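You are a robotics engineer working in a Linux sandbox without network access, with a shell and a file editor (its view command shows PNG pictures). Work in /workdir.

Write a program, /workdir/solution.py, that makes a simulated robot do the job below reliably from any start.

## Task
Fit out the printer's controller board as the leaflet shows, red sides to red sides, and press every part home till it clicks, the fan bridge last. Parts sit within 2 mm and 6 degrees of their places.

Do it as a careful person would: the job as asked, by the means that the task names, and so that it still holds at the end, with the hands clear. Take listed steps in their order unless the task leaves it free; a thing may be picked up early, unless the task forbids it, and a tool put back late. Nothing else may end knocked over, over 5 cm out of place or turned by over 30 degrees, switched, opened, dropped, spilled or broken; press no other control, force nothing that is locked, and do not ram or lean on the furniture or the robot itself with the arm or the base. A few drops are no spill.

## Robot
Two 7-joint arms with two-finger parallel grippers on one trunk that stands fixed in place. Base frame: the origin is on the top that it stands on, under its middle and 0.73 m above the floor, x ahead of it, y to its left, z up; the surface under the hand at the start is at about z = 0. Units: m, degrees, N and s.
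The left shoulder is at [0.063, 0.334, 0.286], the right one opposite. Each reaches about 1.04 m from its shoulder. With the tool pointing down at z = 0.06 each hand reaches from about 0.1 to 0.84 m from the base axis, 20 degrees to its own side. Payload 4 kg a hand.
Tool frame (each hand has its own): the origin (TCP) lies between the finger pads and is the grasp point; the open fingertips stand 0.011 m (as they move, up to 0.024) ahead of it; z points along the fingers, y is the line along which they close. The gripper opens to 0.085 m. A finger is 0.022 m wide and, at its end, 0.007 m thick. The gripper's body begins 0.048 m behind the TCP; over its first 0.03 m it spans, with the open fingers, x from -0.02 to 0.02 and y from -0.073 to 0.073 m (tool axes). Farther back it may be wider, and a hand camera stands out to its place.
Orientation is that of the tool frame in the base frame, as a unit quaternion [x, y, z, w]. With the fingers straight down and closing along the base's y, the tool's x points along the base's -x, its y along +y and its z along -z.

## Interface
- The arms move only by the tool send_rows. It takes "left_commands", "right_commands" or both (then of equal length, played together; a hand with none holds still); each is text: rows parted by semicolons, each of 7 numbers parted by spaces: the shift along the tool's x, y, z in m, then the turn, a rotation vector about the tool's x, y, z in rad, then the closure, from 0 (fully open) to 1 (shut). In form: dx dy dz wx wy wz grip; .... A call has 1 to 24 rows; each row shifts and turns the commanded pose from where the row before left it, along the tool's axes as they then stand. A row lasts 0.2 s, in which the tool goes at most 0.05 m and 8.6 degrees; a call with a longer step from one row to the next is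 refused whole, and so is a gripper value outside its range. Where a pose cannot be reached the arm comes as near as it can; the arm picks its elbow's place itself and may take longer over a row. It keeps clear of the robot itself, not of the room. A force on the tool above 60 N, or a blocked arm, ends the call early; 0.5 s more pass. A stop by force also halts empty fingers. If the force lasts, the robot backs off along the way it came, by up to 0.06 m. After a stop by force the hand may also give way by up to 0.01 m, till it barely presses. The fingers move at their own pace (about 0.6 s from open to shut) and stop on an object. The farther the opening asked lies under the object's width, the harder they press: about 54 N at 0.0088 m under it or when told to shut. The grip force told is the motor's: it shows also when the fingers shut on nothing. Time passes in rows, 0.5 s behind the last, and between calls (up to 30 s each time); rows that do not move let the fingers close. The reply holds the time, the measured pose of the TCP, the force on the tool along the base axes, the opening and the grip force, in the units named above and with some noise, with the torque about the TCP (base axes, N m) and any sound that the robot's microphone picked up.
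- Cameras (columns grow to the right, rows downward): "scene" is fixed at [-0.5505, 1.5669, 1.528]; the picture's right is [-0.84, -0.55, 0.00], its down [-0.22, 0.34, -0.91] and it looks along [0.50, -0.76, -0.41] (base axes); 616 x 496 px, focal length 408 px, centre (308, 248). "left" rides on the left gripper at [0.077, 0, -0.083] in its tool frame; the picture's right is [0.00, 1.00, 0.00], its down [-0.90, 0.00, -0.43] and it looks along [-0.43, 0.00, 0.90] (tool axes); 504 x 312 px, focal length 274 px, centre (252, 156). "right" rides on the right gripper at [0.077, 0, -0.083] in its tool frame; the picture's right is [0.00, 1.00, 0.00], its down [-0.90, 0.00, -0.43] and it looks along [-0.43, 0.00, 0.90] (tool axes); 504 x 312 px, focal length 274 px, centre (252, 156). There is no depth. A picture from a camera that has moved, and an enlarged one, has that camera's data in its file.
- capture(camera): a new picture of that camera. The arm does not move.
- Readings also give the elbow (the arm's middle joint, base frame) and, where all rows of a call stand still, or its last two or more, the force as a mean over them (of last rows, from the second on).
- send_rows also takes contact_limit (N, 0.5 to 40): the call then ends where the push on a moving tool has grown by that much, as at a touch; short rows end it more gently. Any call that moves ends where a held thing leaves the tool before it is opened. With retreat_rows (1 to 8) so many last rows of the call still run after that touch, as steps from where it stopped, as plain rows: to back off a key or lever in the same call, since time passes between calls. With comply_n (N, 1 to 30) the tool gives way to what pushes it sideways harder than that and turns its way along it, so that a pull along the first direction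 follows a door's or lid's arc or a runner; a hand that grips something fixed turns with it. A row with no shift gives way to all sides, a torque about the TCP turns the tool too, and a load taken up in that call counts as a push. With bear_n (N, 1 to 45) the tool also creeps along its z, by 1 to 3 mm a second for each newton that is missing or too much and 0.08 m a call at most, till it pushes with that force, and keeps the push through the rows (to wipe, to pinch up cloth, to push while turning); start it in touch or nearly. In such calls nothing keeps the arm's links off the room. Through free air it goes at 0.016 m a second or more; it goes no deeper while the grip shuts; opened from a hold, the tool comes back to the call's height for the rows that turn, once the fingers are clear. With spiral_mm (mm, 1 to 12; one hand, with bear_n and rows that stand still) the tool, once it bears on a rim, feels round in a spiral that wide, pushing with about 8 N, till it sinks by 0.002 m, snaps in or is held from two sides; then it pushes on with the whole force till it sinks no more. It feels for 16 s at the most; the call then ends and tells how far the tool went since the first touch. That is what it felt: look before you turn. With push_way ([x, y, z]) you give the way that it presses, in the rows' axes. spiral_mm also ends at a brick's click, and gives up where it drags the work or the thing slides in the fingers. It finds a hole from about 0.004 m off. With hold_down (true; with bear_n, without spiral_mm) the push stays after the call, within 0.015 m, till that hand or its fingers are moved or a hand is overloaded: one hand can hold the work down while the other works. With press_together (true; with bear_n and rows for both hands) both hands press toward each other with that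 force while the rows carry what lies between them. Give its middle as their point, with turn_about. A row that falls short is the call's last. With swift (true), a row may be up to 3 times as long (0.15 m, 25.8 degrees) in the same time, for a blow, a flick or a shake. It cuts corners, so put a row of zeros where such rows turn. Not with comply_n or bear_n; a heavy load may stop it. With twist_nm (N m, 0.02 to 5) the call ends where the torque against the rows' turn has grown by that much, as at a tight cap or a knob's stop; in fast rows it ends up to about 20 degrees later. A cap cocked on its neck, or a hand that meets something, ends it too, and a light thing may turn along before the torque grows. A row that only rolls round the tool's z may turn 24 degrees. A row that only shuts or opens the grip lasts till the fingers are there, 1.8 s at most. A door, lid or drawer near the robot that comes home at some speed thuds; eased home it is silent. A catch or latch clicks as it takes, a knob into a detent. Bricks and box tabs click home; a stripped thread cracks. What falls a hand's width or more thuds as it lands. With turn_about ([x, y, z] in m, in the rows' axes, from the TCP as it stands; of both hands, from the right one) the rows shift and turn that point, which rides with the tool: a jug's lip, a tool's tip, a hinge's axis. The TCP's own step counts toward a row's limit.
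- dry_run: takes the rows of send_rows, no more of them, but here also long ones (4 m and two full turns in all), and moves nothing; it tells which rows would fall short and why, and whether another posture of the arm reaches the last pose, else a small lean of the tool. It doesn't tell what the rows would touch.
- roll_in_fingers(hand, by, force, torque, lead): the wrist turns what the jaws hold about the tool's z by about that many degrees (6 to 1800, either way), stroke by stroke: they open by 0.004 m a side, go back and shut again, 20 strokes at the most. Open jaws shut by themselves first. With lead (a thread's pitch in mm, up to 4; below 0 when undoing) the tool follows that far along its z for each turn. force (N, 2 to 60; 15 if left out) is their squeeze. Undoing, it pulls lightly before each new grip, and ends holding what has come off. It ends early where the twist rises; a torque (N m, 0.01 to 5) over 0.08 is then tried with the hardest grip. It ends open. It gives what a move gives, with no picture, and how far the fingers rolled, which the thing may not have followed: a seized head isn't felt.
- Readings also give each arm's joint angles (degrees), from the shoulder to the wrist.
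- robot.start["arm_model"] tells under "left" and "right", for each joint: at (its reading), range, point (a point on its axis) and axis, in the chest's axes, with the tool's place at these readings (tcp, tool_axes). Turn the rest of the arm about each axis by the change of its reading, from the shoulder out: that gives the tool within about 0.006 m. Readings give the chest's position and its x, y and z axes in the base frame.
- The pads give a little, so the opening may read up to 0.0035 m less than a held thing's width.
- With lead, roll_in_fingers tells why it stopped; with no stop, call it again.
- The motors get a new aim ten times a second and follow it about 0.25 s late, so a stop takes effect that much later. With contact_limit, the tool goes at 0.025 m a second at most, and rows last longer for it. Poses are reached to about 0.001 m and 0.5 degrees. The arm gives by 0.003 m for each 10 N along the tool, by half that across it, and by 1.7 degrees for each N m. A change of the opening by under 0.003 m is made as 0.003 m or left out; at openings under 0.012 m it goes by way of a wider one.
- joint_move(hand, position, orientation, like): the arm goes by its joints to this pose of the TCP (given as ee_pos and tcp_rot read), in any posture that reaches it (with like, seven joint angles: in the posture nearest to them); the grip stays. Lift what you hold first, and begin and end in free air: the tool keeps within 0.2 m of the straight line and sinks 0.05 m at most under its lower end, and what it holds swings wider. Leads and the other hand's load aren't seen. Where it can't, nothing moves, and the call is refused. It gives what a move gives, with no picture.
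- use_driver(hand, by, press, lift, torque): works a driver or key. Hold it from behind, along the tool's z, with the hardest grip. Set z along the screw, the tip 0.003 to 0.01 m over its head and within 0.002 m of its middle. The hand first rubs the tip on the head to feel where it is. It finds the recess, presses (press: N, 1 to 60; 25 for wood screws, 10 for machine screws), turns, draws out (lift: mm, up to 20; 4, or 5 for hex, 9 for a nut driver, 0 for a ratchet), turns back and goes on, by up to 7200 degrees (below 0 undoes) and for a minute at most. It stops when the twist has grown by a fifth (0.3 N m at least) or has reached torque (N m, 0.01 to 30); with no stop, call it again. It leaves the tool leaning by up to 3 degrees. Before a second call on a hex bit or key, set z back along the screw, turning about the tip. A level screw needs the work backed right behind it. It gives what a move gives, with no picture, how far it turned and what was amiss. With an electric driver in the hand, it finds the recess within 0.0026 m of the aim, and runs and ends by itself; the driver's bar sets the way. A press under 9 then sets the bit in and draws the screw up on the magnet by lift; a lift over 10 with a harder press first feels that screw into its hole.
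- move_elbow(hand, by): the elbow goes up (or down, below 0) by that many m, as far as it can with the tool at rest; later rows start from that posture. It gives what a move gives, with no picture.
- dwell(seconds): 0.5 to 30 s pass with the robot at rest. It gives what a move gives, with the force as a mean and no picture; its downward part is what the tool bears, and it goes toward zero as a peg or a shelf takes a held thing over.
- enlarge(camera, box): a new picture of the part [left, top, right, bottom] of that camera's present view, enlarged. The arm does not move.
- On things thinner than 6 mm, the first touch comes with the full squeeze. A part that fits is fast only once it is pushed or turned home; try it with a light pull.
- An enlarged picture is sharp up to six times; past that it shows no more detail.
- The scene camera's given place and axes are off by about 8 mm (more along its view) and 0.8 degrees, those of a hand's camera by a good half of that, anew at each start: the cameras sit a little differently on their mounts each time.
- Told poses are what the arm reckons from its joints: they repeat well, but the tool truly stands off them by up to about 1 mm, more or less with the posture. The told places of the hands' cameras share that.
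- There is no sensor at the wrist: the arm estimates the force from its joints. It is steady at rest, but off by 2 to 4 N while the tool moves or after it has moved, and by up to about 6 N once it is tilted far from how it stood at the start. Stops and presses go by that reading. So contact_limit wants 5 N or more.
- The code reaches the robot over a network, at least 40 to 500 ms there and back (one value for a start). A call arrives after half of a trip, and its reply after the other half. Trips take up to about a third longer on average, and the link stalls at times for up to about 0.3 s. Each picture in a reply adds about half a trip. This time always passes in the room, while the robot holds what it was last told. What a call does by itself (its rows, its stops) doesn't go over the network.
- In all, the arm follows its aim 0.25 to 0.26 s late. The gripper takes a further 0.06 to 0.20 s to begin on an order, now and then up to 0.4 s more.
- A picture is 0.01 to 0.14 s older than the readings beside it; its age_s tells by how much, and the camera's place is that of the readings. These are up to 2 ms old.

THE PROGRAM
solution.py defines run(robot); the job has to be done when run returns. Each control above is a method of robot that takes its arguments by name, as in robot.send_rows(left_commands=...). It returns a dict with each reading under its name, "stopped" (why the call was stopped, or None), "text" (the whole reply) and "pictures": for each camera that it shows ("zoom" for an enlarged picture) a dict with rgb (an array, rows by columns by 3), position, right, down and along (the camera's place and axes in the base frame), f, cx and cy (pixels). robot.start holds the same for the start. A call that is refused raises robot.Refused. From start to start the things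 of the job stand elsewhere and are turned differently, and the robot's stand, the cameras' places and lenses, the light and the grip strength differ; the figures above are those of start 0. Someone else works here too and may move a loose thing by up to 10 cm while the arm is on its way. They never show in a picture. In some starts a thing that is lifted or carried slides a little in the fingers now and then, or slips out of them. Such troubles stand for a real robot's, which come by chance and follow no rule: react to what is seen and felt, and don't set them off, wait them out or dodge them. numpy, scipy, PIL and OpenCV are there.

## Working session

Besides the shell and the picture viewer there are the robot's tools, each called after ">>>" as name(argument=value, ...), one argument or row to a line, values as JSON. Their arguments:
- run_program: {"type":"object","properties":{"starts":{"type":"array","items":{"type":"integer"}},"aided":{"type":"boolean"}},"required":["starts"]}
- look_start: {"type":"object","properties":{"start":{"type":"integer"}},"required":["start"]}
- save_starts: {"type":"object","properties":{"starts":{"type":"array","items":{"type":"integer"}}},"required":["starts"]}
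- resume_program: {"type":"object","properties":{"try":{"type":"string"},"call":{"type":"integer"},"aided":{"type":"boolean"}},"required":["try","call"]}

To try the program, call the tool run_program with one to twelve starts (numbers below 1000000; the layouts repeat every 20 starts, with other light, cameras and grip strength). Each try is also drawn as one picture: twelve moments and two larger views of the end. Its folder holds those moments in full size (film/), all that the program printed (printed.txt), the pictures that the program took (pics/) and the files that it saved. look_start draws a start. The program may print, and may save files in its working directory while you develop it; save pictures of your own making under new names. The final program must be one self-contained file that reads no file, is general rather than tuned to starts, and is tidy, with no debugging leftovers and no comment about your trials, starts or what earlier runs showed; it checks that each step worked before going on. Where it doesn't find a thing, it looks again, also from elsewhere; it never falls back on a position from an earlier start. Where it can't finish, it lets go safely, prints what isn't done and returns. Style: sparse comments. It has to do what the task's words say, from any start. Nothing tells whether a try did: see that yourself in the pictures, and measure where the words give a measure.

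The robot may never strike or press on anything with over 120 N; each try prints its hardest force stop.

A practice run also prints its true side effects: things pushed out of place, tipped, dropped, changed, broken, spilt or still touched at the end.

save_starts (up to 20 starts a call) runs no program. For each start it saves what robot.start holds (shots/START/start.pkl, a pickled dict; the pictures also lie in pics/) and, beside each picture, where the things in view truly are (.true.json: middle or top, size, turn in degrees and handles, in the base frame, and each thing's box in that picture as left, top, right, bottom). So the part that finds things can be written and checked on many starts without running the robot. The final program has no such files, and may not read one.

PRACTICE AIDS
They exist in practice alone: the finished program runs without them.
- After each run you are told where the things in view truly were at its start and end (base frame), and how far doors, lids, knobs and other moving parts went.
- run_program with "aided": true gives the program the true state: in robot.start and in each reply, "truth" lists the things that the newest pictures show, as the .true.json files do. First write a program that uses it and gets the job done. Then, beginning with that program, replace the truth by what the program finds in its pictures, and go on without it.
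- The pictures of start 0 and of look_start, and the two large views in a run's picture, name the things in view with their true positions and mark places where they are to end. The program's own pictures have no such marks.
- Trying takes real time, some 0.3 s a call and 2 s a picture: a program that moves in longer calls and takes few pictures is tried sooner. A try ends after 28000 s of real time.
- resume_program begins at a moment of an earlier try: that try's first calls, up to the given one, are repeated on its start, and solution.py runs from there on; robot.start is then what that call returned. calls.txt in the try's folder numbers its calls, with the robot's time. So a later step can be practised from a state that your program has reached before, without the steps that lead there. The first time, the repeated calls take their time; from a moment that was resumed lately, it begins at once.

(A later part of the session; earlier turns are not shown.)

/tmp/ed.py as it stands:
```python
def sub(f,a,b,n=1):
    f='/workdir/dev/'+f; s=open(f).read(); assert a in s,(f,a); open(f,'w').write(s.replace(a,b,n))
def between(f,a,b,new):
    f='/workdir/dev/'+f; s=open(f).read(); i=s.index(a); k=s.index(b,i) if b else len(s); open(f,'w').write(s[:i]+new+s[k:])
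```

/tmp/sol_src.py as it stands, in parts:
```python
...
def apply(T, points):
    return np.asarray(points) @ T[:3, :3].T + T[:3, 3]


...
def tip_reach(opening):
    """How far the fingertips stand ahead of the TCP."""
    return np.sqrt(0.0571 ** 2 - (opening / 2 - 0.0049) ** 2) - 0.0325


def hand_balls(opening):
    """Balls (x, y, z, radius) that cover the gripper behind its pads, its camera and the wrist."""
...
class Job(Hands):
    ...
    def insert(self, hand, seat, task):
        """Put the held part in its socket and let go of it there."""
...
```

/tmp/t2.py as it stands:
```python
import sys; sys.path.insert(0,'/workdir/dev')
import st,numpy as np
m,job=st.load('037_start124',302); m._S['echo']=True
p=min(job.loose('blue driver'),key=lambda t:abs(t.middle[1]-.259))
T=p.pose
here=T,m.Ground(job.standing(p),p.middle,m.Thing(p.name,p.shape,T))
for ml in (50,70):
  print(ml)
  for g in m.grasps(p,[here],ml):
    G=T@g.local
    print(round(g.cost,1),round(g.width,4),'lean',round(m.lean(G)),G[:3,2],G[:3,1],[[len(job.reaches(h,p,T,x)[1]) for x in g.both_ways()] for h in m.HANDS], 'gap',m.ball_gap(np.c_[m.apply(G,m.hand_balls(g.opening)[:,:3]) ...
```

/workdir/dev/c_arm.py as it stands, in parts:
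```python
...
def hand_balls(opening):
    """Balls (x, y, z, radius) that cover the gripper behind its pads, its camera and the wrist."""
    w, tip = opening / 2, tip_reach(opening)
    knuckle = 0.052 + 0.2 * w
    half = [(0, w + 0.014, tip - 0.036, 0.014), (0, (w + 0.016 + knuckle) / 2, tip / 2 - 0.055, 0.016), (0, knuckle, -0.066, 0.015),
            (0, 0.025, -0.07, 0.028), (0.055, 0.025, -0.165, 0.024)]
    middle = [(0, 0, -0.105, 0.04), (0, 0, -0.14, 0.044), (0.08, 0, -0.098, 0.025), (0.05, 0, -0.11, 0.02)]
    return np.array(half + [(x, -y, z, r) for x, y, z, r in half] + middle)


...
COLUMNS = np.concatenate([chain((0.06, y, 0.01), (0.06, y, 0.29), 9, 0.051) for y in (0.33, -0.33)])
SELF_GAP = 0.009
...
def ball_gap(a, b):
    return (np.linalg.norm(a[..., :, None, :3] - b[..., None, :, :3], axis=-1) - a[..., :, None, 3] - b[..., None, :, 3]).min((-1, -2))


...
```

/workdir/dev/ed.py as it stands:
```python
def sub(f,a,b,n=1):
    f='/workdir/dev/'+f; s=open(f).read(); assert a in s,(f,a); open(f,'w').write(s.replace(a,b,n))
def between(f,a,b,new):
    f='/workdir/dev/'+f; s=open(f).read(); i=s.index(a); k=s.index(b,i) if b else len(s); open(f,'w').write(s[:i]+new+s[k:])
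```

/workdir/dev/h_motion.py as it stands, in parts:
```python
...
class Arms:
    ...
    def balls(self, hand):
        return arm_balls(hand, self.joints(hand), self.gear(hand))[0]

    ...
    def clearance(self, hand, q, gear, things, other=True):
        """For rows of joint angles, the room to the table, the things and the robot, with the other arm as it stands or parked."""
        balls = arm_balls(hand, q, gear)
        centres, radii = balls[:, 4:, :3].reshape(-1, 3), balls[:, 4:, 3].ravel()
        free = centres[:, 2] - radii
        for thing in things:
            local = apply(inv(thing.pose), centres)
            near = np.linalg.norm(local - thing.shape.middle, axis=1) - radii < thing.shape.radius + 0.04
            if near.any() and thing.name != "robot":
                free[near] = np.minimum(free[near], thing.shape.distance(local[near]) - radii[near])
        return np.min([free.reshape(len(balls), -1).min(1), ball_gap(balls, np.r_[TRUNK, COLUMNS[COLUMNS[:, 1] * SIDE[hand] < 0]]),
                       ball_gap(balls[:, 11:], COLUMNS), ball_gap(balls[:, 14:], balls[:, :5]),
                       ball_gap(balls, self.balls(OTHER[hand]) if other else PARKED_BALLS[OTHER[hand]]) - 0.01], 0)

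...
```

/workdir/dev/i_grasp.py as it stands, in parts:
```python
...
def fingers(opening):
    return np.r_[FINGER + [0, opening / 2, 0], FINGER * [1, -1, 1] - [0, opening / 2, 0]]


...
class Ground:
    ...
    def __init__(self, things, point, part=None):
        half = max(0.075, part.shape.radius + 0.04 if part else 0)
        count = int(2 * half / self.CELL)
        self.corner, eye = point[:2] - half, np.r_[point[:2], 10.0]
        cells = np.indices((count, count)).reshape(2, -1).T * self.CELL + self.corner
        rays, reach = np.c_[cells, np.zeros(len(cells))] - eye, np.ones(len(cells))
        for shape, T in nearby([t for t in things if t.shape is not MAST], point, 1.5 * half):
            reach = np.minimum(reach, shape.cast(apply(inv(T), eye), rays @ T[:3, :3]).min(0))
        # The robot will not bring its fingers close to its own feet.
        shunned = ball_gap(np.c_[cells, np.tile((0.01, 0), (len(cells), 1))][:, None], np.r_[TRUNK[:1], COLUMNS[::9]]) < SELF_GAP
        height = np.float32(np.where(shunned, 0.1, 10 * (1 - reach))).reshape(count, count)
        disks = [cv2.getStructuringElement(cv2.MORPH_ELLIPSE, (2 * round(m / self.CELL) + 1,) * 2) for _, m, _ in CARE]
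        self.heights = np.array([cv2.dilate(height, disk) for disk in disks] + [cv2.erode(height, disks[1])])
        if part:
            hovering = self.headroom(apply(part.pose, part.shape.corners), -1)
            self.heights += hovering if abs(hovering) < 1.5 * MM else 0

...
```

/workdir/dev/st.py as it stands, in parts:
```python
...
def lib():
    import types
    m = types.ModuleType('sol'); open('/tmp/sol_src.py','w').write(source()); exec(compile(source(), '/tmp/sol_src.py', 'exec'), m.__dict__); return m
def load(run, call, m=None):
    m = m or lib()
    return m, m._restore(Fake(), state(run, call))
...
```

>>> resume_program(
  try="037_start124",
  call=302,
)

```text
start 124: the program ran to its end; ended at 1561 s after 508 calls; force stops 0; side effects: none; picture: runs/044_start124/film.png
truly, at the start (base frame, m): blue motor driver middle [0.072, 0.259, 0.007], turned -17.0 degrees; blue motor driver middle [0.024, 0.144, 0.007], turned 110.0 degrees; blue motor driver middle [0.316, 0.38, 0.007], turned 137.0 degrees; red fuse middle [0.288, -0.012, 0.009], turned 0.0 degrees; blue fuse middle [0.317, -0.017, 0.002], turned 19.0 degrees; grey relay middle [0.147, 0.044, 0.008], turned 11.0 degrees; green terminal plug middle [0.124, 0.168, 0.007], turned 7.0 degrees; memory stick middle [0.341, 0.243, 0.028], turned -99.0 degrees; fan bridge middle [0.367, 0.06, 0.022], turned -93.0 degrees; controller leaflet middle [0.518, 0.078, 0.133], turned -90.0 degrees; fuse holder middle [0.285, -0.115, 0.008], turned -90.0 degrees; driver holder middle [0.286, 0.251, 0.008], turned -99.0 degrees; gearbox leaflet middle [0.731, 0.095, 0.133], turned 90.0 degrees
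truly, at the end (base frame, m): blue motor driver middle [0.072, 0.259, 0.007], turned -17.0 degrees; grey relay middle [0.147, 0.044, 0.008], turned 11.0 degrees; green terminal plug middle [0.124, 0.168, 0.007], turned 7.0 degrees; fan bridge middle [0.367, 0.06, 0.022], turned -93.0 degrees; fuse holder middle [0.285, -0.115, 0.008], turned -90.0 degrees; feed knob middle [0.28, -0.505, 0.087], turned -90.0 degrees; extruder cover middle [0.28, -0.505, 0.072], turned -90.0 degrees; black thumb nut middle [0.28, -0.466, 0.083], turned -90.0 degrees; driver holder middle [0.286, 0.251, 0.008], turned -99.0 degrees; red scrap tray middle [0.3, -0.695, 0.012], turned -90.0 degrees; extruder leaflet middle [0.528, -0.505, 0.133], turned -90.0 degrees; controller leaflet middle [0.518, 0.078, 0.133], turned -90.0 degrees; new drive gear middle [0.25, -0.355, 0.01], turned -90.0 degrees
```

```bash
cd /workdir; grep -v "  reply" runs/044_start124/log.txt | cut -c1-150 | awk 'NR%2==0' | head -70
```

```text
[310 578s] right (0.06, 0.33) 0.0 32 my gap mm -3.5 the arm would meet the robot's body True 19.3866
[314 586s] right (0.06, 0.33) 0.0 22 my gap mm -9.0 the arm would meet the robot's body True 25.8833
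[318 604s] right (0.06, 0.33) 0.0 56 my gap mm -22.0 the arm would meet the robot's body True 37.8869
[324 618s] right (0.06, 0.33) 0.0 8 my gap mm -2.5 the arm would meet the robot's body True 48.3878
[332 641s] right (0.06, 0.33) 0.0 56 my gap mm -7.5 the arm would meet the robot's body True 63.8108
[334 656s] right (0.06, 0.33) 0.0 15 my gap mm -10.5 the arm would meet the robot's body True 74.2176
[338 669s] right (0.06, 0.33) 0.0 44 my gap mm -5.0 the arm would meet the robot's body True 83.9638
[342 683s] right (0.06, 0.33) 0.0 58 my gap mm -28.5 the arm would meet the robot's body True 95.1592
[344 690s] right (0.06, 0.33) 0.0 26 my gap mm -9.5 the arm would meet the robot's body True 100.535
[346 704s] right (0.06, 0.33) 0.0 7 my gap mm -7.5 the arm would meet the robot's body True 109.7038
[349 715s] right (0.06, 0.33) 0.03 21 my gap mm -6.5 the arm would meet the robot's body True 116.2073
[351 725s] right (0.06, 0.33) 0.03 13 my gap mm 14.5 the arm would meet the robot's body True 122.0524
[353 738s] right (0.06, 0.33) 0.03 30 my gap mm -5.5 the arm would meet the robot's body True 129.078
[357 752s] right (0.06, 0.33) 0.03 26 my gap mm 0.0 the arm would meet the robot's body True 137.3068
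[361 763s] right (0.06, 0.33) 0.03 24 my gap mm 6.5 the arm would meet the robot's body True 143.4417
[365 781s] right (0.06, 0.33) 0.03 29 my gap mm -2.0 the arm would meet the robot's body True 153.5753
[367 800s] right (0.06, 0.33) 0.03 30 my gap mm -5.5 the arm would meet the robot's body True 163.5167
[373 826s] right (0.06, 0.33) 0.03 33 my gap mm -4.0 the arm would meet the robot's body True 177.6992
[375 833s] right (0.06, 0.33) 0.03 31 my gap mm -3.5 the arm would meet the robot's body True 182.3854
[377 844s] right (0.06, 0.33) 0.03 38 my gap mm -3.0 the arm would meet the robot's body True 188.9571
[380 855s] right (0.06, 0.33) 0.085 20 my gap mm 0.0 the arm would meet the robot's body True 195.4309
[383 870s] right (0.06, 0.33) 0.085 38 my gap mm -3.5 the arm would meet the robot's body True 203.9841
[388 889s] right (0.06, 0.33) 0.085 5 my gap mm 6.0 the arm would meet the robot's body True 214.3294
[392 904s] right (0.06, 0.33) 0.085 14 my gap mm 6.0 the arm would meet the robot's body True 223.178
[394 912s] right (0.06, 0.33) 0.085 32 my gap mm -5.0 the arm would meet the robot's body True 228.8425
[401 929s] right (0.06, 0.33) 0.085 17 my gap mm 15.0 the arm would meet the robot's body True 238.2339
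[406 942s] right (0.06, 0.33) 0.085 22 my gap mm 3.0 the arm would meet the robot's body True 245.7947
[413 960s] right (0.06, 0.33) 0.085 6 my gap mm -5.0 the arm would meet the robot's body True 255.7629
[418 972s] right (0.06, 0.33) 0.085 40 my gap mm -4.5 the arm would meet the robot's body True 262.735
[424 988s] right (0.06, 0.33) 0.085 9 my gap mm -5.5 the arm would meet the robot's body True 271.5209
[431 1016s] left (0.06, 0.33) 0.0 47 my gap mm -9.5 the arm would meet the robot's body True 289.8971
[433 1023s] left (0.06, 0.33) 0.0 56 my gap mm -13.0 the arm would meet the robot's body True 295.5174
[435 1028s] left (0.06, 0.33) 0.0 51 my gap mm -17.0 the arm would meet the robot's body True 299.7505
[441 1049s] left (0.06, 0.33) 0.0 74 my gap mm 3.5 the arm would meet the robot's body True 314.5779
[443 1068s] left (0.06, 0.33) 0.0 40 my gap mm 2.5 the arm would meet the robot's body True 327.4085
[446 1089s] left (0.06, 0.33) 0.03 48 my gap mm 0.5 the arm would meet the robot's body True 338.8979
[448 1116s] left (0.06, 0.33) 0.03 51 my gap mm 2.5 the arm would meet the robot's body True 353.5266
[450 1126s] left (0.06, 0.33) 0.03 62 my gap mm 3.0 the arm would meet the robot's body True 359.9435
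[452 1142s] left (0.06, 0.33) 0.03 44 my gap mm -1.5 the arm would meet the robot's body True 368.9433
[454 1150s] left (0.06, 0.33) 0.03 38 my gap mm -7.0 the arm would meet the robot's body True 373.93
[458 1169s] left (0.06, 0.33) 0.085 72 my gap mm 8.0 the arm would meet the robot's body True 385.2722
[460 1184s] left (0.06, 0.33) 0.085 45 my gap mm 3.0 the arm would meet the robot's body True 394.6937
[467 1202s] left (0.06, 0.33) 0.085 35 my gap mm 6.0 the arm would meet the robot's body True 406.3283
[472 1217s] left (0.06, 0.33) 0.085 47 my gap mm -2.0 the arm would meet the robot's body True 414.8697
[477 1227s] left (0.06, 0.33) 0.085 47 my gap mm 2.5 the arm would meet the robot's body True 421.2488
[480 1239s] left (0, 0) every row is in reach
[484 1251s] left (0, 0) 0.0 49 my gap mm -15.5 the arm would meet the robot's body True 438.2189
[489 1276s] left (0, 0) 0.0 35 my gap mm -11.0 the arm would meet the robot's body True 454.1896
[491 1294s] left (0, 0) 0.0 32 my gap mm -1.0 the arm would meet the robot's body True 465.3334
[497 1316s] left (0, 0) 0.0 8 my gap mm -35.5 the arm would meet the robot's body True 483.913
[500 1326s] left (0, 0) 0.0 6 my gap mm -13.5 the arm would meet the robot's body True 492.5074
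[504 1345s] left (0, 0) 0.0 4 my gap mm -38.0 the arm would meet the robot's body True 505.4502
[509 1362s] left (0, 0) every row is in reach
[511 1375s] left (0, 0) every row is in reach
[517 1409s] left (0, 0) 0.03 52 my gap mm -32.0 the arm would meet the robot's body True 544.1905
[524 1428s] left (0, 0) every row is in reach
[527 1438s] left (0, 0) 0.03 51 my gap mm 2.0 the arm would meet the robot's body True 562.8658
[530 1457s] left (0, 0) 0.03 2 my gap mm -28.0 the arm would meet the robot's body True 574.898
[535 1480s] left (0, 0) 0.085 16 my gap mm 2.0 the arm would meet the robot's body True 587.5279
[539 1492s] left (0, 0) every row is in reach
[544 1505s] left (0, 0) 0.085 22 my gap mm -31.5 the arm would meet the robot's body True 601.7647
[547 1520s] left (0, 0) every row is in reach
[551 1535s] left (0, 0) 0.085 63 my gap mm -34.0 the arm would meet the robot's body True 621.2945
[556 1549s] left (0, 0) 0.085 45 my gap mm -12.5 the arm would meet the robot's body True 629.9074
[560 1561s] left (0, 0) 0.085 61 my gap mm -11.5 the arm would meet the robot's body True 637.3757
```

```bash
cd /workdir/dev; cat > /tmp/t3.py <<'E'
import sys,pickle; sys.path.insert(0,'/workdir/dev')
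import st,numpy as np
m=st.lib()
D=pickle.load(open('/workdir/runs/044_start124/guard.pkl','rb'))
rows=[]
for hand,c,o,T,rad,q,why,text in D:
    if c[0]==0: continue
    B=np.r_[m.hand_balls(o), [(0, s * (o / 2 + 0.004), m.tip_reach(o) - 0.012, 0.014) for s in (-1, 1)]]
    g=np.linalg.norm(m.apply(T,B[:,:3])[:,:2]-c,axis=1)-B[:,3]-.051
    F=m.apply(T,m.fingers(o)+m.UP*m.tip_reach(o)); f=np.linalg.norm(F[:,:2]-c,axis=1)
    n=-rad@T[:3,:3]
    rows.append((o,g.min()*1000,hand,g.argmin(),f.min()*1000,F[f.argmin(),2]*1000,np.linalg.norm(T[:2,3]-c)*1000,T[2,3]*1000,n))
for r in sorted(rows,key=lambda r:r[:2]): print('%.3f gap %5.1f %5s ball %2d  finger %5.1f (z %3.0f) tcp %5.1f z %3.0f'%r[:8],r[8].round(2))
E
python3 /tmp/t3.py
```

```text
0.000 gap -27.3 right ball 14  finger  25.3 (z   6) tcp  50.2 z  13 [ 0.14 -0.52  0.84]
0.000 gap -21.0 right ball 15  finger  29.9 (z  14) tcp  54.3 z  20 [-0.51  0.54  0.66]
0.000 gap -17.1  left ball 14  finger  33.5 (z   1) tcp  54.5 z  15 [-0.83 -0.32  0.45]
0.000 gap -14.7 right ball 15  finger  37.3 (z   0) tcp  57.5 z  14 [-0.72  0.56  0.41]
0.000 gap -14.5 right ball 15  finger  35.5 (z  18) tcp  60.6 z  27 [0.55 0.53 0.65]
0.000 gap -14.2 right ball 15  finger  39.1 (z  14) tcp  60.7 z  22 [-0.42  0.7   0.58]
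0.000 gap -12.5  left ball 15  finger  41.1 (z  21) tcp  62.7 z  25 [-0.38  0.7   0.61]
0.000 gap -12.4 right ball 15  finger  39.3 (z  13) tcp  63.6 z  26 [-0.26  0.68  0.69]
0.000 gap -11.4 right ball 14  finger  38.7 (z   3) tcp  61.8 z  18 [-0.68 -0.55  0.49]
0.000 gap  -9.2 right ball 12  finger 124.4 (z  16) tcp 137.7 z  40 [ 0.99 -0.12  0.07]
0.000 gap  -8.6 right ball 12  finger  70.9 (z  14) tcp  92.6 z  31 [ 0.87 -0.23  0.43]
0.000 gap  -7.9  left ball 15  finger  45.6 (z   4) tcp  66.8 z  22 [-0.21  0.81  0.54]
0.000 gap  -7.9  left ball 14  finger  43.7 (z  16) tcp  61.7 z  30 [-0.92 -0.2   0.35]
0.000 gap  -7.6 right ball 12  finger 124.5 (z   5) tcp 138.4 z  29 [0.99 0.14 0.09]
0.000 gap  -7.1 right ball 14  finger  49.1 (z  35) tcp  68.2 z  42 [-0.17 -0.79  0.59]
0.000 gap  -6.7 right ball 12  finger 106.7 (z  32) tcp 118.9 z  41 [ 0.98 -0.22  0.03]
0.000 gap  -6.2 right ball  2  finger  85.9 (z  36) tcp 104.2 z  33 [-0.12  0.99  0.1 ]
0.000 gap  -5.7  left ball 15  finger  43.0 (z  21) tcp  68.6 z  31 [-0.69  0.33  0.65]
0.000 gap  -5.1 right ball 14  finger  44.6 (z  23) tcp  68.5 z  36 [-0.67 -0.52  0.53]
0.000 gap  -4.9 right ball 15  finger  43.7 (z  24) tcp  69.2 z  34 [-0.71  0.3   0.64]
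0.000 gap  -3.2 right ball  2  finger  93.0 (z  27) tcp 111.1 z  25 [-0.06  1.    0.05]
0.000 gap  -2.1 right ball  7  finger  65.1 (z   8) tcp  82.9 z  28 [-0.16 -0.9   0.42]
0.000 gap   0.4 right ball 15  finger  49.5 (z  33) tcp  77.1 z  35 [0.42 0.33 0.85]
0.000 gap   1.1  left ball 15  finger  54.8 (z  31) tcp  76.7 z  39 [-0.28  0.73  0.62]
0.000 gap   1.3  left ball 15  finger  52.4 (z  17) tcp  74.4 z  33 [-0.56  0.69  0.46]
0.000 gap   2.1  left ball  7  finger  76.3 (z  44) tcp  94.5 z  41 [-0.27 -0.94  0.22]
0.000 gap   3.3 right ball  7  finger  71.6 (z  23) tcp  89.6 z  16 [-0.48 -0.84  0.26]
0.000 gap   5.0  left ball  5  finger  59.7 (z  36) tcp  75.4 z  25 [ 0.79 -0.58  0.19]
0.000 gap   6.6  left ball 14  finger  56.4 (z  40) tcp  83.3 z  36 [ 0.35 -0.07  0.94]
0.000 gap  18.6 right ball  3  finger  70.1 (z  -5) tcp  87.6 z  16 [-0.92  0.32  0.21]
0.030 gap  -8.0 right ball 15  finger  42.2 (z  11) tcp  64.2 z  36 [-0.92  0.25  0.28]
0.030 gap  -7.9  left ball 15  finger  42.5 (z   6) tcp  74.5 z  18 [0.58 0.68 0.46]
0.030 gap  -7.6 right ball 15  finger  46.2 (z  12) tcp  76.3 z  16 [-0.48  0.8   0.37]
0.030 gap  -7.4 right ball 12  finger  82.9 (z  22) tcp 100.8 z  43 [ 0.93 -0.01  0.37]
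0.030 gap  -6.7 right ball 14  finger  42.4 (z  17) tcp  69.4 z  30 [-0.59 -0.14  0.79]
0.030 gap  -6.5  left ball 14  finger  45.2 (z  19) tcp  79.1 z  22 [ 0.31 -0.72  0.62]
0.030 gap  -6.4  left ball 15  finger  43.5 (z  14) tcp  76.9 z  13 [0.47 0.59 0.65]
0.030 gap  -6.3 right ball 12  finger  82.8 (z  -2) tcp 109.4 z  19 [ 0.72 -0.68  0.16]
0.030 gap  -3.8 right ball 15  finger  48.5 (z  21) tcp  78.7 z  37 [-0.58  0.75  0.31]
0.030 gap  -3.6 right ball  7  finger  83.8 (z  42) tcp 116.9 z  39 [-0.05 -1.    0.01]
0.030 gap  -3.3 right ball  7  finger  55.2 (z  19) tcp  84.4 z  31 [ 0.57 -0.77  0.3 ]
0.030 gap  -3.3 right ball 14  finger  48.3 (z  20) tcp  81.3 z  27 [ 0.42 -0.75  0.51]
0.030 gap  -2.9 right ball 12  finger  93.3 (z  -2) tcp 106.9 z  25 [ 0.98 -0.07  0.16]
0.030 gap  -2.6 right ball 14  finger  52.0 (z  24) tcp  83.9 z  36 [ 0.22 -0.87  0.44]
0.030 gap  -2.3 right ball 12  finger  62.3 (z  24) tcp  82.6 z  35 [ 0.88 -0.17  0.44]
0.030 gap  -2.1 right ball  7  finger  82.7 (z  38) tcp 115.7 z  34 [-0.04 -1.    0.03]
0.030 gap  -1.4  left ball 15  finger  52.6 (z   4) tcp  84.0 z  14 [-0.34  0.85  0.4 ]
0.030 gap  -0.8  left ball 14  finger  49.8 (z  27) tcp  82.5 z  31 [-0.51 -0.67  0.54]
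0.030 gap  -0.2 right ball  0  finger  55.7 (z  41) tcp  87.3 z  31 [-0.18  0.95  0.27]
0.030 gap   0.0 right ball 14  finger  49.7 (z  35) tcp  83.4 z  33 [ 0.44 -0.57  0.69]
0.030 gap   0.2  left ball 14  finger  50.5 (z  28) tcp  84.6 z  27 [ 0.32 -0.61  0.73]
0.030 gap   0.5 right ball  2  finger  70.5 (z  36) tcp 104.0 z  35 [-0.27  0.96  0.01]
0.030 gap   1.7  left ball  5  finger  56.6 (z  28) tcp  87.2 z  33 [-0.5  -0.86  0.1 ]
0.030 gap   2.0 right ball  7  finger  64.6 (z  20) tcp  96.1 z  18 [-0.45 -0.89  0.1 ]
0.030 gap   2.2  left ball 14  finger  56.0 (z  39) tcp  88.2 z  36 [ 0.02 -0.63  0.78]
0.030 gap   3.4  left ball 14  finger  53.4 (z  43) tcp  87.1 z  40 [-0.3  -0.55  0.78]
0.030 gap   5.2 right ball 15  finger  55.6 (z  19) tcp  72.5 z  33 [-0.93  0.06  0.36]
0.030 gap   6.2  left ball 15  finger  54.9 (z  34) tcp  79.3 z  32 [0.44 0.02 0.9 ]
0.030 gap  13.8 right ball 11  finger  85.5 (z  18) tcp 103.9 z  40 [-0.91 -0.41  0.04]
0.030 gap  14.7 right ball 10  finger  67.7 (z  22) tcp  82.3 z  43 [-0.98  0.    0.22]
0.085 gap -26.9 right ball 14  finger  22.8 (z  -7) tcp  42.0 z  19 [ 0.77 -0.41  0.49]
0.085 gap  -6.1 right ball 15  finger  43.5 (z  18) tcp  83.7 z  16 [0.57 0.73 0.36]
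0.085 gap  -6.0 right ball 15  finger  42.4 (z  26) tcp  62.8 z  15 [-0.54  0.45  0.71]
0.085 gap  -5.6 right ball 12  finger  97.0 (z  39) tcp 116.7 z  40 [0.93 0.36 0.11]
0.085 gap  -5.0 right ball 12  finger 119.9 (z  34) tcp 132.6 z  38 [0.97 0.19 0.13]
0.085 gap  -4.5 right ball 12  finger 135.5 (z  23) tcp 148.5 z  37 [0.98 0.18 0.02]
0.085 gap  -4.4 right ball 15  finger  51.4 (z  34) tcp  99.2 z  17 [-0.05  0.85  0.53]
0.085 gap  -3.1 right ball 15  finger  53.2 (z  36) tcp 103.4 z  29 [0.16 0.91 0.39]
0.085 gap  -3.0 right ball 12  finger 104.0 (z   8) tcp 132.1 z  25 [0.88 0.47 0.11]
0.085 gap  -1.8 right ball 14  finger  47.4 (z  49) tcp  57.4 z  24 [ 0.61 -0.15  0.77]
0.085 gap  -1.7  left ball 14  finger  49.3 (z  70) tcp  92.2 z  41 [-0.2  -0.67  0.71]
0.085 gap  -1.6 right ball 15  finger  54.1 (z  49) tcp 105.2 z  42 [0.23 0.91 0.34]
0.085 gap  -1.5 right ball  5  finger  54.9 (z  42) tcp 109.0 z  36 [-0.18 -0.97  0.13]
0.085 gap  -1.4  left ball 15  finger  53.3 (z  27) tcp 102.4 z  15 [-0.22  0.85  0.47]
0.085 gap  -0.0  left ball 14  finger  53.6 (z  50) tcp 102.4 z  34 [ 0.48 -0.82  0.32]
0.085 gap   0.2 right ball 14  finger  49.2 (z  29) tcp  62.5 z  36 [-0.58 -0.32  0.75]
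0.085 gap   0.5 right ball 12  finger  51.3 (z  27) tcp  93.9 z  32 [ 0.6  -0.77  0.23]
0.085 gap   0.7  left ball 15  finger  49.3 (z  62) tcp  76.3 z  26 [-0.27  0.38  0.88]
0.085 gap   1.8 right ball  5  finger  59.8 (z  49) tcp 112.5 z  16 [ 0.05 -0.95  0.3 ]
0.085 gap   2.3  left ball 15  finger  56.3 (z  57) tcp 106.4 z  44 [0.32 0.85 0.41]
0.085 gap   3.5 right ball  1  finger  62.7 (z  53) tcp 119.6 z  27 [-0.28  0.95  0.15]
0.085 gap   3.6  left ball 15  finger  54.1 (z  32) tcp  57.3 z  15 [-0.76  0.08  0.65]
0.085 gap   4.5 right ball  9  finger  85.1 (z  34) tcp 122.1 z  40 [ 0.73 -0.68  0.06]
0.085 gap   5.4 right ball  1  finger  63.2 (z  40) tcp 111.4 z  12 [0.52 0.84 0.16]
0.085 gap   5.4  left ball 15  finger  56.2 (z  43) tcp  94.6 z  12 [-0.41  0.56  0.72]
0.085 gap   5.5  left ball 14  finger  55.7 (z  30) tcp  79.7 z  15 [-0.72 -0.43  0.54]
0.085 gap   8.2  left ball 15  finger  56.8 (z  39) tcp  74.3 z  13 [0.56 0.24 0.79]
0.085 gap   8.6  left ball 15  finger  57.3 (z  68) tcp  74.2 z  29 [-0.52  0.1   0.85]
0.085 gap  15.2 right ball  8  finger  75.2 (z  15) tcp  84.6 z  13 [-0.96 -0.19  0.2 ]
0.085 gap  16.8 right ball 10  finger  73.1 (z  17) tcp  77.5 z  32 [-0.96  0.07  0.27]
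```

```bash
cd /workdir/dev; cat > /tmp/t4.py <<'E'
import sys,pickle; sys.path.insert(0,'/workdir/dev')
import st,numpy as np
m=st.lib()
D=pickle.load(open('/workdir/runs/044_start124/guard.pkl','rb'))
rows=[]
for hand,c,o,T,rad,q,why,text in D:
    B=m.hand_balls(o); body=m.COLUMNS if c[0] else m.TRUNK
    G=np.linalg.norm(m.apply(T,B[:,:3])[:,None]-body[:,:3],axis=2)-B[:,3:]-body[:,3]
    F=m.apply(T,m.fingers(o)+m.UP*m.tip_reach(o)); f=np.linalg.norm(F[:,:2]-c,axis=1)
    i,j=np.unravel_index(G.argmin(),G.shape)
    rows.append((c[0],min(G.min(),G[10:12].min()-.015)*1000,o,G.min()*1000,i,j,G[10:12].min()*1000,f.min()*1000,F[f.argmin(),2]*1000))
for r in sorted(rows): 
    if r[1]>-3 or (r[0]==0 and r[1]>-25): print('%.2f new %5.1f o %.3f gap %5.1f ball %2d body %2d wrist %5.1f finger %5.1f z %3.0f'%r)
E
python3 /tmp/t4.py; grep -n "SELF_GAP" *.py
```

```text
0.00 new -22.2 o 0.085 gap -22.2 ball  1 body  3 wrist  20.2 finger  48.0 z  75
0.00 new -21.9 o 0.085 gap -21.9 ball  7 body  3 wrist  -1.6 finger  49.4 z  38
0.00 new -19.0 o 0.030 gap -15.1 ball  8 body  3 wrist  -4.0 finger  54.5 z  44
0.00 new -13.1 o 0.000 gap -13.1 ball  4 body 12 wrist  27.7 finger  84.9 z  29
0.00 new -12.8 o 0.000 gap  -0.2 ball  3 body  3 wrist   2.2 finger  34.5 z   0
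0.00 new -12.6 o 0.030 gap  -4.9 ball  3 body  3 wrist   2.4 finger  38.8 z  11
0.00 new -11.7 o 0.085 gap -11.7 ball 12 body 10 wrist   9.3 finger  40.3 z   3
0.00 new -11.5 o 0.085 gap  -9.4 ball  3 body  3 wrist   3.5 finger  52.0 z  38
0.00 new -10.1 o 0.030 gap -10.1 ball  7 body  8 wrist  16.7 finger  47.9 z  56
0.00 new  -9.7 o 0.030 gap  -9.7 ball  2 body  3 wrist  24.7 finger  51.4 z  29
0.00 new  -8.5 o 0.000 gap  -8.5 ball  7 body  3 wrist   7.7 finger  57.0 z  27
0.00 new  -8.1 o 0.000 gap   0.3 ball  3 body  3 wrist   6.9 finger  45.9 z  18
0.00 new  -8.1 o 0.085 gap  -5.2 ball  0 body  2 wrist   6.9 finger  19.8 z  -9
0.00 new  -7.8 o 0.000 gap  -7.8 ball  2 body  9 wrist  20.2 finger  49.5 z  43
0.00 new  -6.9 o 0.030 gap  -6.9 ball  1 body  3 wrist  18.3 finger  51.3 z  37
0.00 new  -5.6 o 0.000 gap   2.2 ball  5 body  1 wrist   9.4 finger  48.1 z  19
0.00 new  -4.0 o 0.000 gap  -4.0 ball  2 body  3 wrist  20.8 finger  49.0 z  26
0.00 new  -2.4 o 0.085 gap  -2.4 ball  0 body  0 wrist  15.2 finger  37.2 z  10
0.00 new  -2.3 o 0.000 gap  -2.3 ball  1 body  2 wrist  17.5 finger  59.0 z  31
0.00 new   0.4 o 0.085 gap   0.4 ball  0 body  2 wrist  51.7 finger  50.6 z  57
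0.00 new   1.1 o 0.085 gap   1.1 ball  0 body  2 wrist  17.6 finger  48.1 z  76
0.00 new   3.8 o 0.030 gap   3.8 ball  5 body  2 wrist  40.9 finger  52.3 z  33
0.00 new   6.0 o 0.030 gap   6.0 ball  0 body  2 wrist  43.1 finger  50.8 z  35
0.00 new   8.0 o 0.085 gap   8.0 ball  0 body  2 wrist  76.2 finger  51.9 z  27
0.00 new  16.8 o 0.030 gap  16.8 ball  0 body  1 wrist  36.9 finger  45.1 z  23
0.00 new  21.1 o 0.000 gap  21.1 ball  5 body  2 wrist  38.0 finger  49.1 z  34
0.00 new  29.3 o 0.030 gap  29.3 ball  0 body  1 wrist  62.9 finger  50.9 z  27
0.06 new  -2.9 o 0.030 gap  -2.9 ball  7 body  3 wrist  23.4 finger  83.8 z  42
0.06 new  -2.9 o 0.030 gap  -2.9 ball 12 body  4 wrist  40.2 finger  42.5 z   6
0.06 new  -2.8 o 0.030 gap  -2.8 ball 12 body  3 wrist  42.9 finger  93.3 z  -2
0.06 new  -2.7 o 0.000 gap  -2.7 ball  0 body  1 wrist  50.7 finger  39.3 z  13
0.06 new  -2.4 o 0.000 gap  -2.4 ball  0 body  1 wrist  43.9 finger  45.6 z   4
0.06 new  -2.3 o 0.030 gap  -2.3 ball 12 body  4 wrist  40.7 finger  62.3 z  24
0.06 new  -2.3 o 0.000 gap  -2.3 ball  5 body  1 wrist  23.1 finger  38.7 z   3
0.06 new  -2.2 o 0.000 gap  -2.2 ball  0 body  1 wrist  40.7 finger  35.5 z  18
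0.06 new  -1.9 o 0.000 gap  -1.9 ball  7 body  3 wrist  36.7 finger  65.1 z   8
0.06 new  -1.8 o 0.000 gap  -1.8 ball  2 body  2 wrist  25.2 finger  93.0 z  27
0.06 new  -1.7 o 0.085 gap  -1.7 ball 12 body  4 wrist  55.7 finger 104.0 z   8
0.06 new  -1.6 o 0.000 gap  -1.6 ball  0 body  1 wrist  48.3 finger  41.1 z  21
0.06 new  -1.2 o 0.085 gap  -1.2 ball  0 body  2 wrist  60.2 finger  54.1 z  49
0.06 new  -1.1 o 0.030 gap  13.9 ball 11 body  5 wrist  13.9 finger  85.5 z  18
0.06 new  -0.5 o 0.030 gap  -0.5 ball  7 body  3 wrist  41.6 finger  52.0 z  24
0.06 new  -0.5 o 0.030 gap  -0.5 ball  7 body  3 wrist  27.4 finger  82.7 z  38
0.06 new  -0.4 o 0.085 gap  -0.4 ball  5 body  1 wrist  66.3 finger  54.9 z  42
0.06 new  -0.3 o 0.085 gap  -0.3 ball  0 body  2 wrist  62.8 finger  53.2 z  36
0.06 new  -0.2 o 0.030 gap  -0.2 ball  0 body  1 wrist  35.0 finger  55.7 z  41
0.06 new  -0.2 o 0.030 gap  14.8 ball 10 body  4 wrist  14.8 finger  67.7 z  22
0.06 new   0.1 o 0.030 gap   0.1 ball  0 body  1 wrist  28.8 finger  48.5 z  21
0.06 new   0.5 o 0.030 gap   0.5 ball  0 body  1 wrist  54.3 finger  52.6 z   4
0.06 new   0.5 o 0.085 gap   0.5 ball 12 body  4 wrist  31.0 finger  51.3 z  27
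0.06 new   0.7 o 0.085 gap   0.7 ball  5 body  0 wrist  34.1 finger  22.8 z  -7
0.06 new   1.0 o 0.030 gap   1.0 ball  2 body  2 wrist  23.8 finger  70.5 z  36
0.06 new   1.1 o 0.000 gap   1.1 ball  5 body  1 wrist  54.0 finger  49.1 z  35
0.06 new   1.1 o 0.085 gap   1.1 ball  0 body  2 wrist  63.8 finger  51.4 z  34
0.06 new   1.3 o 0.030 gap   1.3 ball  5 body  1 wrist  48.8 finger  48.3 z  20
0.06 new   1.5 o 0.085 gap   1.5 ball  5 body  2 wrist  68.1 finger  53.6 z  50
0.06 new   1.6 o 0.030 gap   1.6 ball  5 body  1 wrist  53.4 finger  45.2 z  19
0.06 new   1.8 o 0.085 gap  15.4 ball  8 body  2 wrist  16.8 finger  75.2 z  15
0.06 new   1.9 o 0.085 gap   1.9 ball  0 body  1 wrist  32.9 finger  43.5 z  18
0.06 new   2.1 o 0.030 gap   2.1 ball  7 body  2 wrist  18.4 finger  64.6 z  20
0.06 new   2.1 o 0.000 gap   2.1 ball  5 body  0 wrist  37.4 finger  43.7 z  16
0.06 new   2.2 o 0.000 gap   2.2 ball  7 body  3 wrist  40.9 finger  76.3 z  44
0.06 new   2.8 o 0.030 gap   2.8 ball  0 body  1 wrist  62.8 finger  43.5 z  14
0.06 new   2.9 o 0.085 gap   2.9 ball  5 body  1 wrist  55.1 finger  59.8 z  49
0.06 new   2.9 o 0.085 gap  17.9 ball 10 body  3 wrist  17.9 finger  73.1 z  17
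0.06 new   3.2 o 0.030 gap   4.1 ball  0 body  1 wrist  18.2 finger  42.2 z  11
0.06 new   3.3 o 0.030 gap   3.3 ball  5 body  1 wrist  38.8 finger  56.6 z  28
0.06 new   3.5 o 0.000 gap   3.5 ball  5 body  1 wrist  33.7 finger  44.6 z  23
0.06 new   3.6 o 0.000 gap   3.6 ball  2 body  3 wrist  40.2 finger  52.4 z  17
0.06 new   3.8 o 0.000 gap  18.8 ball  3 body  2 wrist  18.8 finger  70.1 z  -5
0.06 new   3.9 o 0.085 gap   3.9 ball  1 body  2 wrist  46.9 finger  62.7 z  53
0.06 new   4.1 o 0.000 gap   4.1 ball  7 body  2 wrist  25.6 finger  71.6 z  23
0.06 new   5.2 o 0.000 gap   5.2 ball  5 body  1 wrist  46.4 finger  59.7 z  36
0.06 new   5.5 o 0.085 gap   5.5 ball  9 body  6 wrist  35.4 finger  85.1 z  34
0.06 new   5.7 o 0.085 gap   5.7 ball  1 body  2 wrist  38.5 finger  63.2 z  40
0.06 new   5.8 o 0.085 gap   5.8 ball  0 body  1 wrist  71.9 finger  53.3 z  27
0.06 new   5.9 o 0.085 gap   5.9 ball  0 body  2 wrist  71.0 finger  56.3 z  57
0.06 new   6.2 o 0.030 gap   6.2 ball  5 body  1 wrist  56.1 finger  49.8 z  27
0.06 new   7.3 o 0.030 gap  14.5 ball  0 body  1 wrist  22.3 finger  55.6 z  19
0.06 new   8.4 o 0.000 gap   8.4 ball  0 body  1 wrist  47.8 finger  43.0 z  21
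0.06 new   9.3 o 0.000 gap   9.3 ball  0 body  1 wrist  48.4 finger  43.7 z  24
0.06 new   9.9 o 0.000 gap   9.9 ball  0 body  1 wrist  54.7 finger  54.8 z  31
0.06 new  11.0 o 0.085 gap  11.0 ball  5 body  2 wrist  75.8 finger  49.3 z  70
0.06 new  11.9 o 0.085 gap  11.9 ball  0 body  1 wrist  48.0 finger  42.4 z  26
0.06 new  12.3 o 0.030 gap  12.3 ball  5 body  2 wrist  69.7 finger  49.7 z  35
0.06 new  13.5 o 0.030 gap  13.5 ball  5 body  1 wrist  71.9 finger  50.5 z  28
0.06 new  14.1 o 0.085 gap  14.1 ball  5 body  2 wrist  50.6 finger  47.4 z  49
0.06 new  15.8 o 0.030 gap  15.8 ball  5 body  0 wrist  68.9 finger  42.4 z  17
0.06 new  15.9 o 0.030 gap  15.9 ball  5 body  2 wrist  79.6 finger  56.0 z  39
0.06 new  16.5 o 0.085 gap  16.5 ball  5 body  1 wrist  47.4 finger  55.7 z  30
0.06 new  17.8 o 0.085 gap  17.8 ball  0 body  1 wrist  38.2 finger  54.1 z  32
0.06 new  17.9 o 0.000 gap  17.9 ball  0 body  1 wrist  75.4 finger  49.5 z  33
0.06 new  18.9 o 0.085 gap  18.9 ball  0 body  2 wrist  78.3 finger  49.3 z  62
0.06 new  21.1 o 0.030 gap  21.1 ball  5 body  1 wrist  84.0 finger  53.4 z  43
0.06 new  21.9 o 0.085 gap  21.9 ball  0 body  2 wrist  90.6 finger  56.2 z  43
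0.06 new  24.3 o 0.085 gap  24.3 ball  5 body  1 wrist  56.9 finger  49.2 z  29
0.06 new  25.8 o 0.085 gap  25.8 ball  0 body  2 wrist  68.6 finger  56.8 z  39
0.06 new  26.7 o 0.085 gap  26.7 ball  0 body  2 wrist  79.3 finger  57.3 z  68
0.06 new  29.0 o 0.030 gap  29.0 ball  0 body  1 wrist  82.5 finger  54.9 z  34
0.06 new  29.0 o 0.000 gap  29.0 ball  5 body  1 wrist  90.7 finger  56.4 z  40
c_arm.py:124:SELF_GAP = 0.009
i_grasp.py:49:        shunned = ball_gap(np.c_[cells, np.tile((0.01, 0), (len(cells), 1))][:, None], np.r_[TRUNK[:1], COLUMNS[::9]]) < SELF_GAP
```

```bash
cd /workdir/dev; PYTHONPATH=. python3 - <<'E'
from ed import *
sub('c_arm.py','SELF_GAP = 0.009\n','# The robot keeps its fingertips and its wrists this far from its body.\nFINGER_GAP, WRIST_GAP = 0.003, 0.016\n')
sub('c_arm.py','return np.array(half + [(x, -y, z, r) for x, y, z, r in half] + middle)','return np.array(middle + half + [(x, -y, z, r) for x, y, z, r in half])')
sub('c_arm.py','"""Balls (x, y, z, radius) that cover the gripper behind its pads, its camera and the wrist."""','"""Balls (x, y, z, radius) that cover the wrist\'s end (first 2), the camera and the gripper behind its pads."""')
sub('i_grasp.py','        # The robot will not bring its fingers close to its own feet.\n','')
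sub('i_grasp.py','< SELF_GAP','< FINGER_GAP')
sub('h_motion.py','ball_gap(balls[:, 11:], COLUMNS), ball_gap(balls[:, 14:], balls[:, :5]),','ball_gap(balls[:, 11:], COLUMNS), ball_gap(balls[:, 16:18], COLUMNS) - WRIST_GAP,\n                       ball_gap(balls[:, 14:], balls[:, :5]),')
E
grep -n "\[:-7\]\|hand_balls" [a-z]_*.py; python3 /tmp/t2.py
```

```text
c_arm.py:90:def hand_balls(opening):
c_arm.py:127:PARKED_BALLS = {hand: arm_balls(hand, PARKED, hand_balls(FULL_OPENING))[0] for hand in HANDS}
h_motion.py:97:        balls = np.r_[hand_balls(opening), [(0, s * (opening / 2 + 0.004), tip_reach(opening) - 0.012, 0.014) for s in (-1, 1)]]
h_motion.py:137:                index = index[self.clearance(hand, following[index], hand_balls(then[1]), things, False) > 0.003 * margin]
i_grasp.py:140:    balls = [hand_balls(g.opening) for g in (a, b)]
j_look.py:53:            if any(a == azimuth for _, _, a, _ in found) or ball_gap(sight, np.r_[TRUNK, COLUMNS, self.balls(OTHER[hand])[:-7]]) < 0:
50
6.6 0.0203 lean 17 [-0.277  0.079 -0.958] [-0.285 -0.959  0.003] [[0, 0], [0, 0]] gap -0.0007
7.7 0.0203 lean 32 [-0.505  0.147 -0.85 ] [-0.285 -0.959  0.003] [[0, 0], [26, 0]] gap 0.0057
20.1 0.0203 lean 47 [-0.699  0.205 -0.685] [-0.285 -0.959  0.003] [[0, 27], [0, 28]] gap 0.011
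24.0 0.022 lean 20 [ 0.285  0.182 -0.941] [-0.933  0.276 -0.229] [[0, 0], [0, 0]] gap 0.0085
24.1 0.022 lean 13 [ 0.219 -0.068 -0.973] [-0.933  0.276 -0.229] [[0, 0], [0, 0]] gap -0.0246
29.2 0.0184 lean 2 [-0.03   0.006 -1.   ] [-0.285 -0.959  0.003] [[0, 0], [0, 0]] gap -0.014
31.6 0.022 lean 32 [ 0.332  0.42  -0.845] [-0.933  0.276 -0.229] [[0, 0], [8, 0]] gap 0.0179
36.0 0.022 lean 20 [ 0.138 -0.314 -0.939] [-0.933  0.276 -0.229] [[0, 0], [0, 0]] gap -0.0603
36.6 0.022 lean 46 [ 0.356  0.63  -0.691] [-0.933  0.276 -0.229] [[0, 0], [0, 0]] gap 0.0247
70
6.6 0.0203 lean 17 [-0.277  0.079 -0.958] [-0.285 -0.959  0.003] [[0, 0], [0, 0]] gap -0.0007
7.7 0.0203 lean 32 [-0.505  0.147 -0.85 ] [-0.285 -0.959  0.003] [[0, 0], [26, 0]] gap 0.0057
20.1 0.0203 lean 47 [-0.699  0.205 -0.685] [-0.285 -0.959  0.003] [[0, 27], [0, 28]] gap 0.011
23.2 0.0203 lean 62 [-0.845  0.249 -0.473] [-0.285 -0.959  0.003] [[0, 28], [0, 26]] gap 0.0146
24.0 0.022 lean 20 [ 0.285  0.182 -0.941] [-0.933  0.276 -0.229] [[0, 0], [0, 0]] gap 0.0085
24.1 0.022 lean 13 [ 0.219 -0.068 -0.973] [-0.933  0.276 -0.229] [[0, 0], [0, 0]] gap -0.0246
29.2 0.0184 lean 2 [-0.03   0.006 -1.   ] [-0.285 -0.959  0.003] [[0, 0], [0, 0]] gap -0.014
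31.6 0.022 lean 32 [ 0.332  0.42  -0.845] [-0.933  0.276 -0.229] [[0, 0], [8, 0]] gap 0.0179
36.0 0.022 lean 20 [ 0.138 -0.314 -0.939] [-0.933  0.276 -0.229] [[0, 0], [0, 0]] gap -0.0603
36.6 0.022 lean 46 [ 0.356  0.63  -0.691] [-0.933  0.276 -0.229] [[0, 0], [0, 0]] gap 0.0247
37.0 0.022 lean 61 [ 0.356  0.796 -0.489] [-0.933  0.276 -0.229] [[0, 0], [0, 0]] gap 0.0271
```

```bash
cd /workdir/dev; PYTHONPATH=. python3 - <<'E'
from ed import *
sub('c_arm.py','return np.array(middle + half + [(x, -y, z, r) for x, y, z, r in half])','return np.array(half + [(x, -y, z, r) for x, y, z, r in half] + middle)')
sub('c_arm.py','"""Balls (x, y, z, radius) that cover the wrist\'s end (first 2), the camera and the gripper behind its pads."""','"""Balls (x, y, z, radius) that cover the gripper behind its pads (first 10), the wrist\'s end (next 2) and the camera."""')
sub('h_motion.py','balls[:, 16:18]','balls[:, 26:28]')
E
python3 /tmp/t2.py | head -10; python3 st.py 037_start124 302 /tmp/pr1.txt
```

```text
50
6.6 0.0203 lean 17 [-0.277  0.079 -0.958] [-0.285 -0.959  0.003] [[0, 0], [0, 0]] gap -0.0007
7.7 0.0203 lean 32 [-0.505  0.147 -0.85 ] [-0.285 -0.959  0.003] [[0, 0], [26, 0]] gap 0.0057
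20.1 0.0203 lean 47 [-0.699  0.205 -0.685] [-0.285 -0.959  0.003] [[0, 27], [0, 28]] gap 0.011
24.0 0.022 lean 20 [ 0.285  0.182 -0.941] [-0.933  0.276 -0.229] [[0, 0], [0, 0]] gap 0.0085
24.1 0.022 lean 13 [ 0.219 -0.068 -0.973] [-0.933  0.276 -0.229] [[0, 0], [0, 0]] gap -0.0246
29.2 0.0184 lean 2 [-0.03   0.006 -1.   ] [-0.285 -0.959  0.003] [[0, 0], [0, 0]] gap -0.014
31.6 0.022 lean 32 [ 0.332  0.42  -0.845] [-0.933  0.276 -0.229] [[0, 0], [8, 0]] gap 0.0179
36.0 0.022 lean 20 [ 0.138 -0.314 -0.939] [-0.933  0.276 -0.229] [[0, 0], [0, 0]] gap -0.0603
36.6 0.022 lean 46 [ 0.356  0.63  -0.691] [-0.933  0.276 -0.229] [[0, 0], [0, 0]] gap 0.0247
```

>>> resume_program(
  try="037_start124",
  call=302,
)

```text
start 124: the program crashed; ended at 614 s after 29 calls; force stops 0; side effects: none; picture: runs/045_start124/film.png
truly, at the start (base frame, m): blue motor driver middle [0.072, 0.259, 0.007], turned -17.0 degrees; blue motor driver middle [0.024, 0.144, 0.007], turned 110.0 degrees; blue motor driver middle [0.316, 0.38, 0.007], turned 137.0 degrees; red fuse middle [0.288, -0.012, 0.009], turned 0.0 degrees; blue fuse middle [0.317, -0.017, 0.002], turned 19.0 degrees; grey relay middle [0.147, 0.044, 0.008], turned 11.0 degrees; green terminal plug middle [0.124, 0.168, 0.007], turned 7.0 degrees; memory stick middle [0.341, 0.243, 0.028], turned -99.0 degrees; fan bridge middle [0.367, 0.06, 0.022], turned -93.0 degrees; controller leaflet middle [0.518, 0.078, 0.133], turned -90.0 degrees; fuse holder middle [0.285, -0.115, 0.008], turned -90.0 degrees; driver holder middle [0.286, 0.251, 0.008], turned -99.0 degrees; gearbox leaflet middle [0.731, 0.095, 0.133], turned 90.0 degrees
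truly, at the end (base frame, m): blue motor driver middle [0.17, 0.409, 0.007], turned -43.0 degrees; gold motor driver middle [0.108, 0.405, 0.007], turned -148.0 degrees; grey relay middle [0.147, 0.044, 0.008], turned 11.0 degrees; green terminal plug middle [0.124, 0.168, 0.007], turned 7.0 degrees; fan bridge middle [0.367, 0.06, 0.022], turned -93.0 degrees; driver holder middle [0.286, 0.251, 0.008], turned -99.0 degrees; controller leaflet middle [0.518, 0.078, 0.133], turned -90.0 degrees
^^^^^^^^^^^^^^^^^^^^^^^^^^^^^^^^^^^^^^^^^^^^^^^^^^^^^^^^^^^^^^^^^^^^^^^^^^^^^^^^^^^^^^^^^^^^^^^^^^^^^^^^^^^^^^^^^^^^^^^^^^^^^^^^^^^^^^^^^^^^^^^^^^^^^^^^^^^^^^^^^^^^^^^^^^^^^^^^^^^^^^^^^^^^^^^^^^^^^^^^^^^^^^^^^^^^^^^^^^^^^^^^^^^^^^^^^^^^^^^^^^^^^^^^^^^^^^^^^^^^^^^^^^^^^^^^^^^^^^^^^^^^^^^^^^^^^^^^^^^^^^^^^^^^^^^^^^^^^^^^^^^^^^^^^^^^^^^^^^^^^^^^^^^^^^^^^^^^^^^^^^^^^^^^^^^^^^^^^^^^^^^^^^^^^^^^^^^^^^^^^^^^^^^^^^^^^^^^^^^^^^^^^^^^^^^^^^^^^^^^^^^^^^^^^^^^^^^^^^^^^^^^^^^^^^^^^^^^^^^^^^^^^^^^^^^^^^^^^^^^^^^^^^^^^^^^^^^^^^^^^^^^^^^^^^^^^^^^^^^^^^^^^^^^^^^^^^^^^^^^^^^^^^^^^^^^^^^^^^^^^^^^^^^^^^^^^^^^^^^^^^^^^^^^^^^^^^^^^^^^^^^^^^^^^^^^^^^^^^^^^^^^^^^^^^^^^^^^^^^^^^^^^^^^^^^^^^^^^^^^^^^^^^^^^^^^^^^^^^^^^^^^^^^^^^^^^^^^^^^^^^^^^^^^^^^^^^^^^^^^^^^^^^^^^^^^^^^^^^^^^^^^^^^^^^^^^^^^^^^^^^^^^^^^^^^^^^^^^^^^^^^^^^^^^^^^^^^^^^^^^^^^^^^^^^^^^^^^^^^^^^^^^^^^^^^^^^^^^^^^^^^^^^^^^^^^^^^^^^^^^^^^^^^^^^^^^^^^^^^^^^^^^^^^^^^^^^^^^^^^^^^^^^^^^^^^^^^^^^^^^^^^^^^^^^^^^^^^^^^^^^^^^^^^^^^^^^^^^^^^^^^^^^^^^^^^^^^^^^^^^^^^^^^^^^^^^^^^^^^^^^^^^^^^^^^^^^^^^^^^^^^^^^^^^^^^^^^^^^^^^^^^^^^^^^^^^^^^^^^^^^^^^^^^^^^^^^^^^^^^^^^^^^^^^^^^^^^^^^^^^^^^^^^^^^^^^^^^^^^^^^^^^^^^^^^^^^^^^^^^^^^^^^^^^^^^^^^^^^^^^^^^^^^^^^^^^^^^^^^^^^^^^^^^^^^^^^^^^^^^^^^^^^^^^^^^^^^^^^^^^^^^^^^^^^^^^^^^^^^^^^^^^^^^^^^^^^^^^^^^^^^^^^^^^^^^^^^^^^^^^^^^^^^^^^^^^^^^^^^^^^^^^^^^^^^^^^^^^^^^^^^^^^^^^^^^^^^^^^^^^^^^^^^^^^^^^^^^^^^^^^^^^^^^^^^^^^^^^^^^^^^^^^^^^^^^^^^^^^^^^^^^^^^^^^^^^^^^^^^^^^^^^^^^^^^^^^^^^^^
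  File "solution.py", line 2132, in probe
    job.put_down(plan.hand, job.seats_for(p))
    ~~~~~~~~~~~~^^^^^^^^^^^^^^^^^^^^^^^^^^^^^
  File "solution.py", line 1707, in put_down
    reached = self.reach(hand, [(q, start, T) for T, start, postures in ways for _, q in postures[:2]])
  File "solution.py", line 1106, in reach
    if way and all(self.swing(hand, via) for via in way[:-1]) and self.swing(hand, *option[:2]):
                                                                  ~~~~~~~~~~^^^^^^^^^^^^^^^^^^^
  File "solution.py", line 1096, in swing
    return splits > 0 and self.swing(hand, (self.joints(hand) + q) / 2, None, splits - 1) and self.swing(hand, q, goal, splits - 1)
                          ~~~~~~~~~~^^^^^^^^^^^^^^^^^^^^^^^^^^^^^^^^^^^^^^^^^^^^^^^^^^^^^
  File "solution.py", line 1098, in swing
    raise Trouble(f"the {hand} arm was stopped: {self.reply['stopped']}")
<run_path>.Trouble: the right arm was stopped: stopped (right hand): the held thing left the tool; the commanded pose is now the measured one
```

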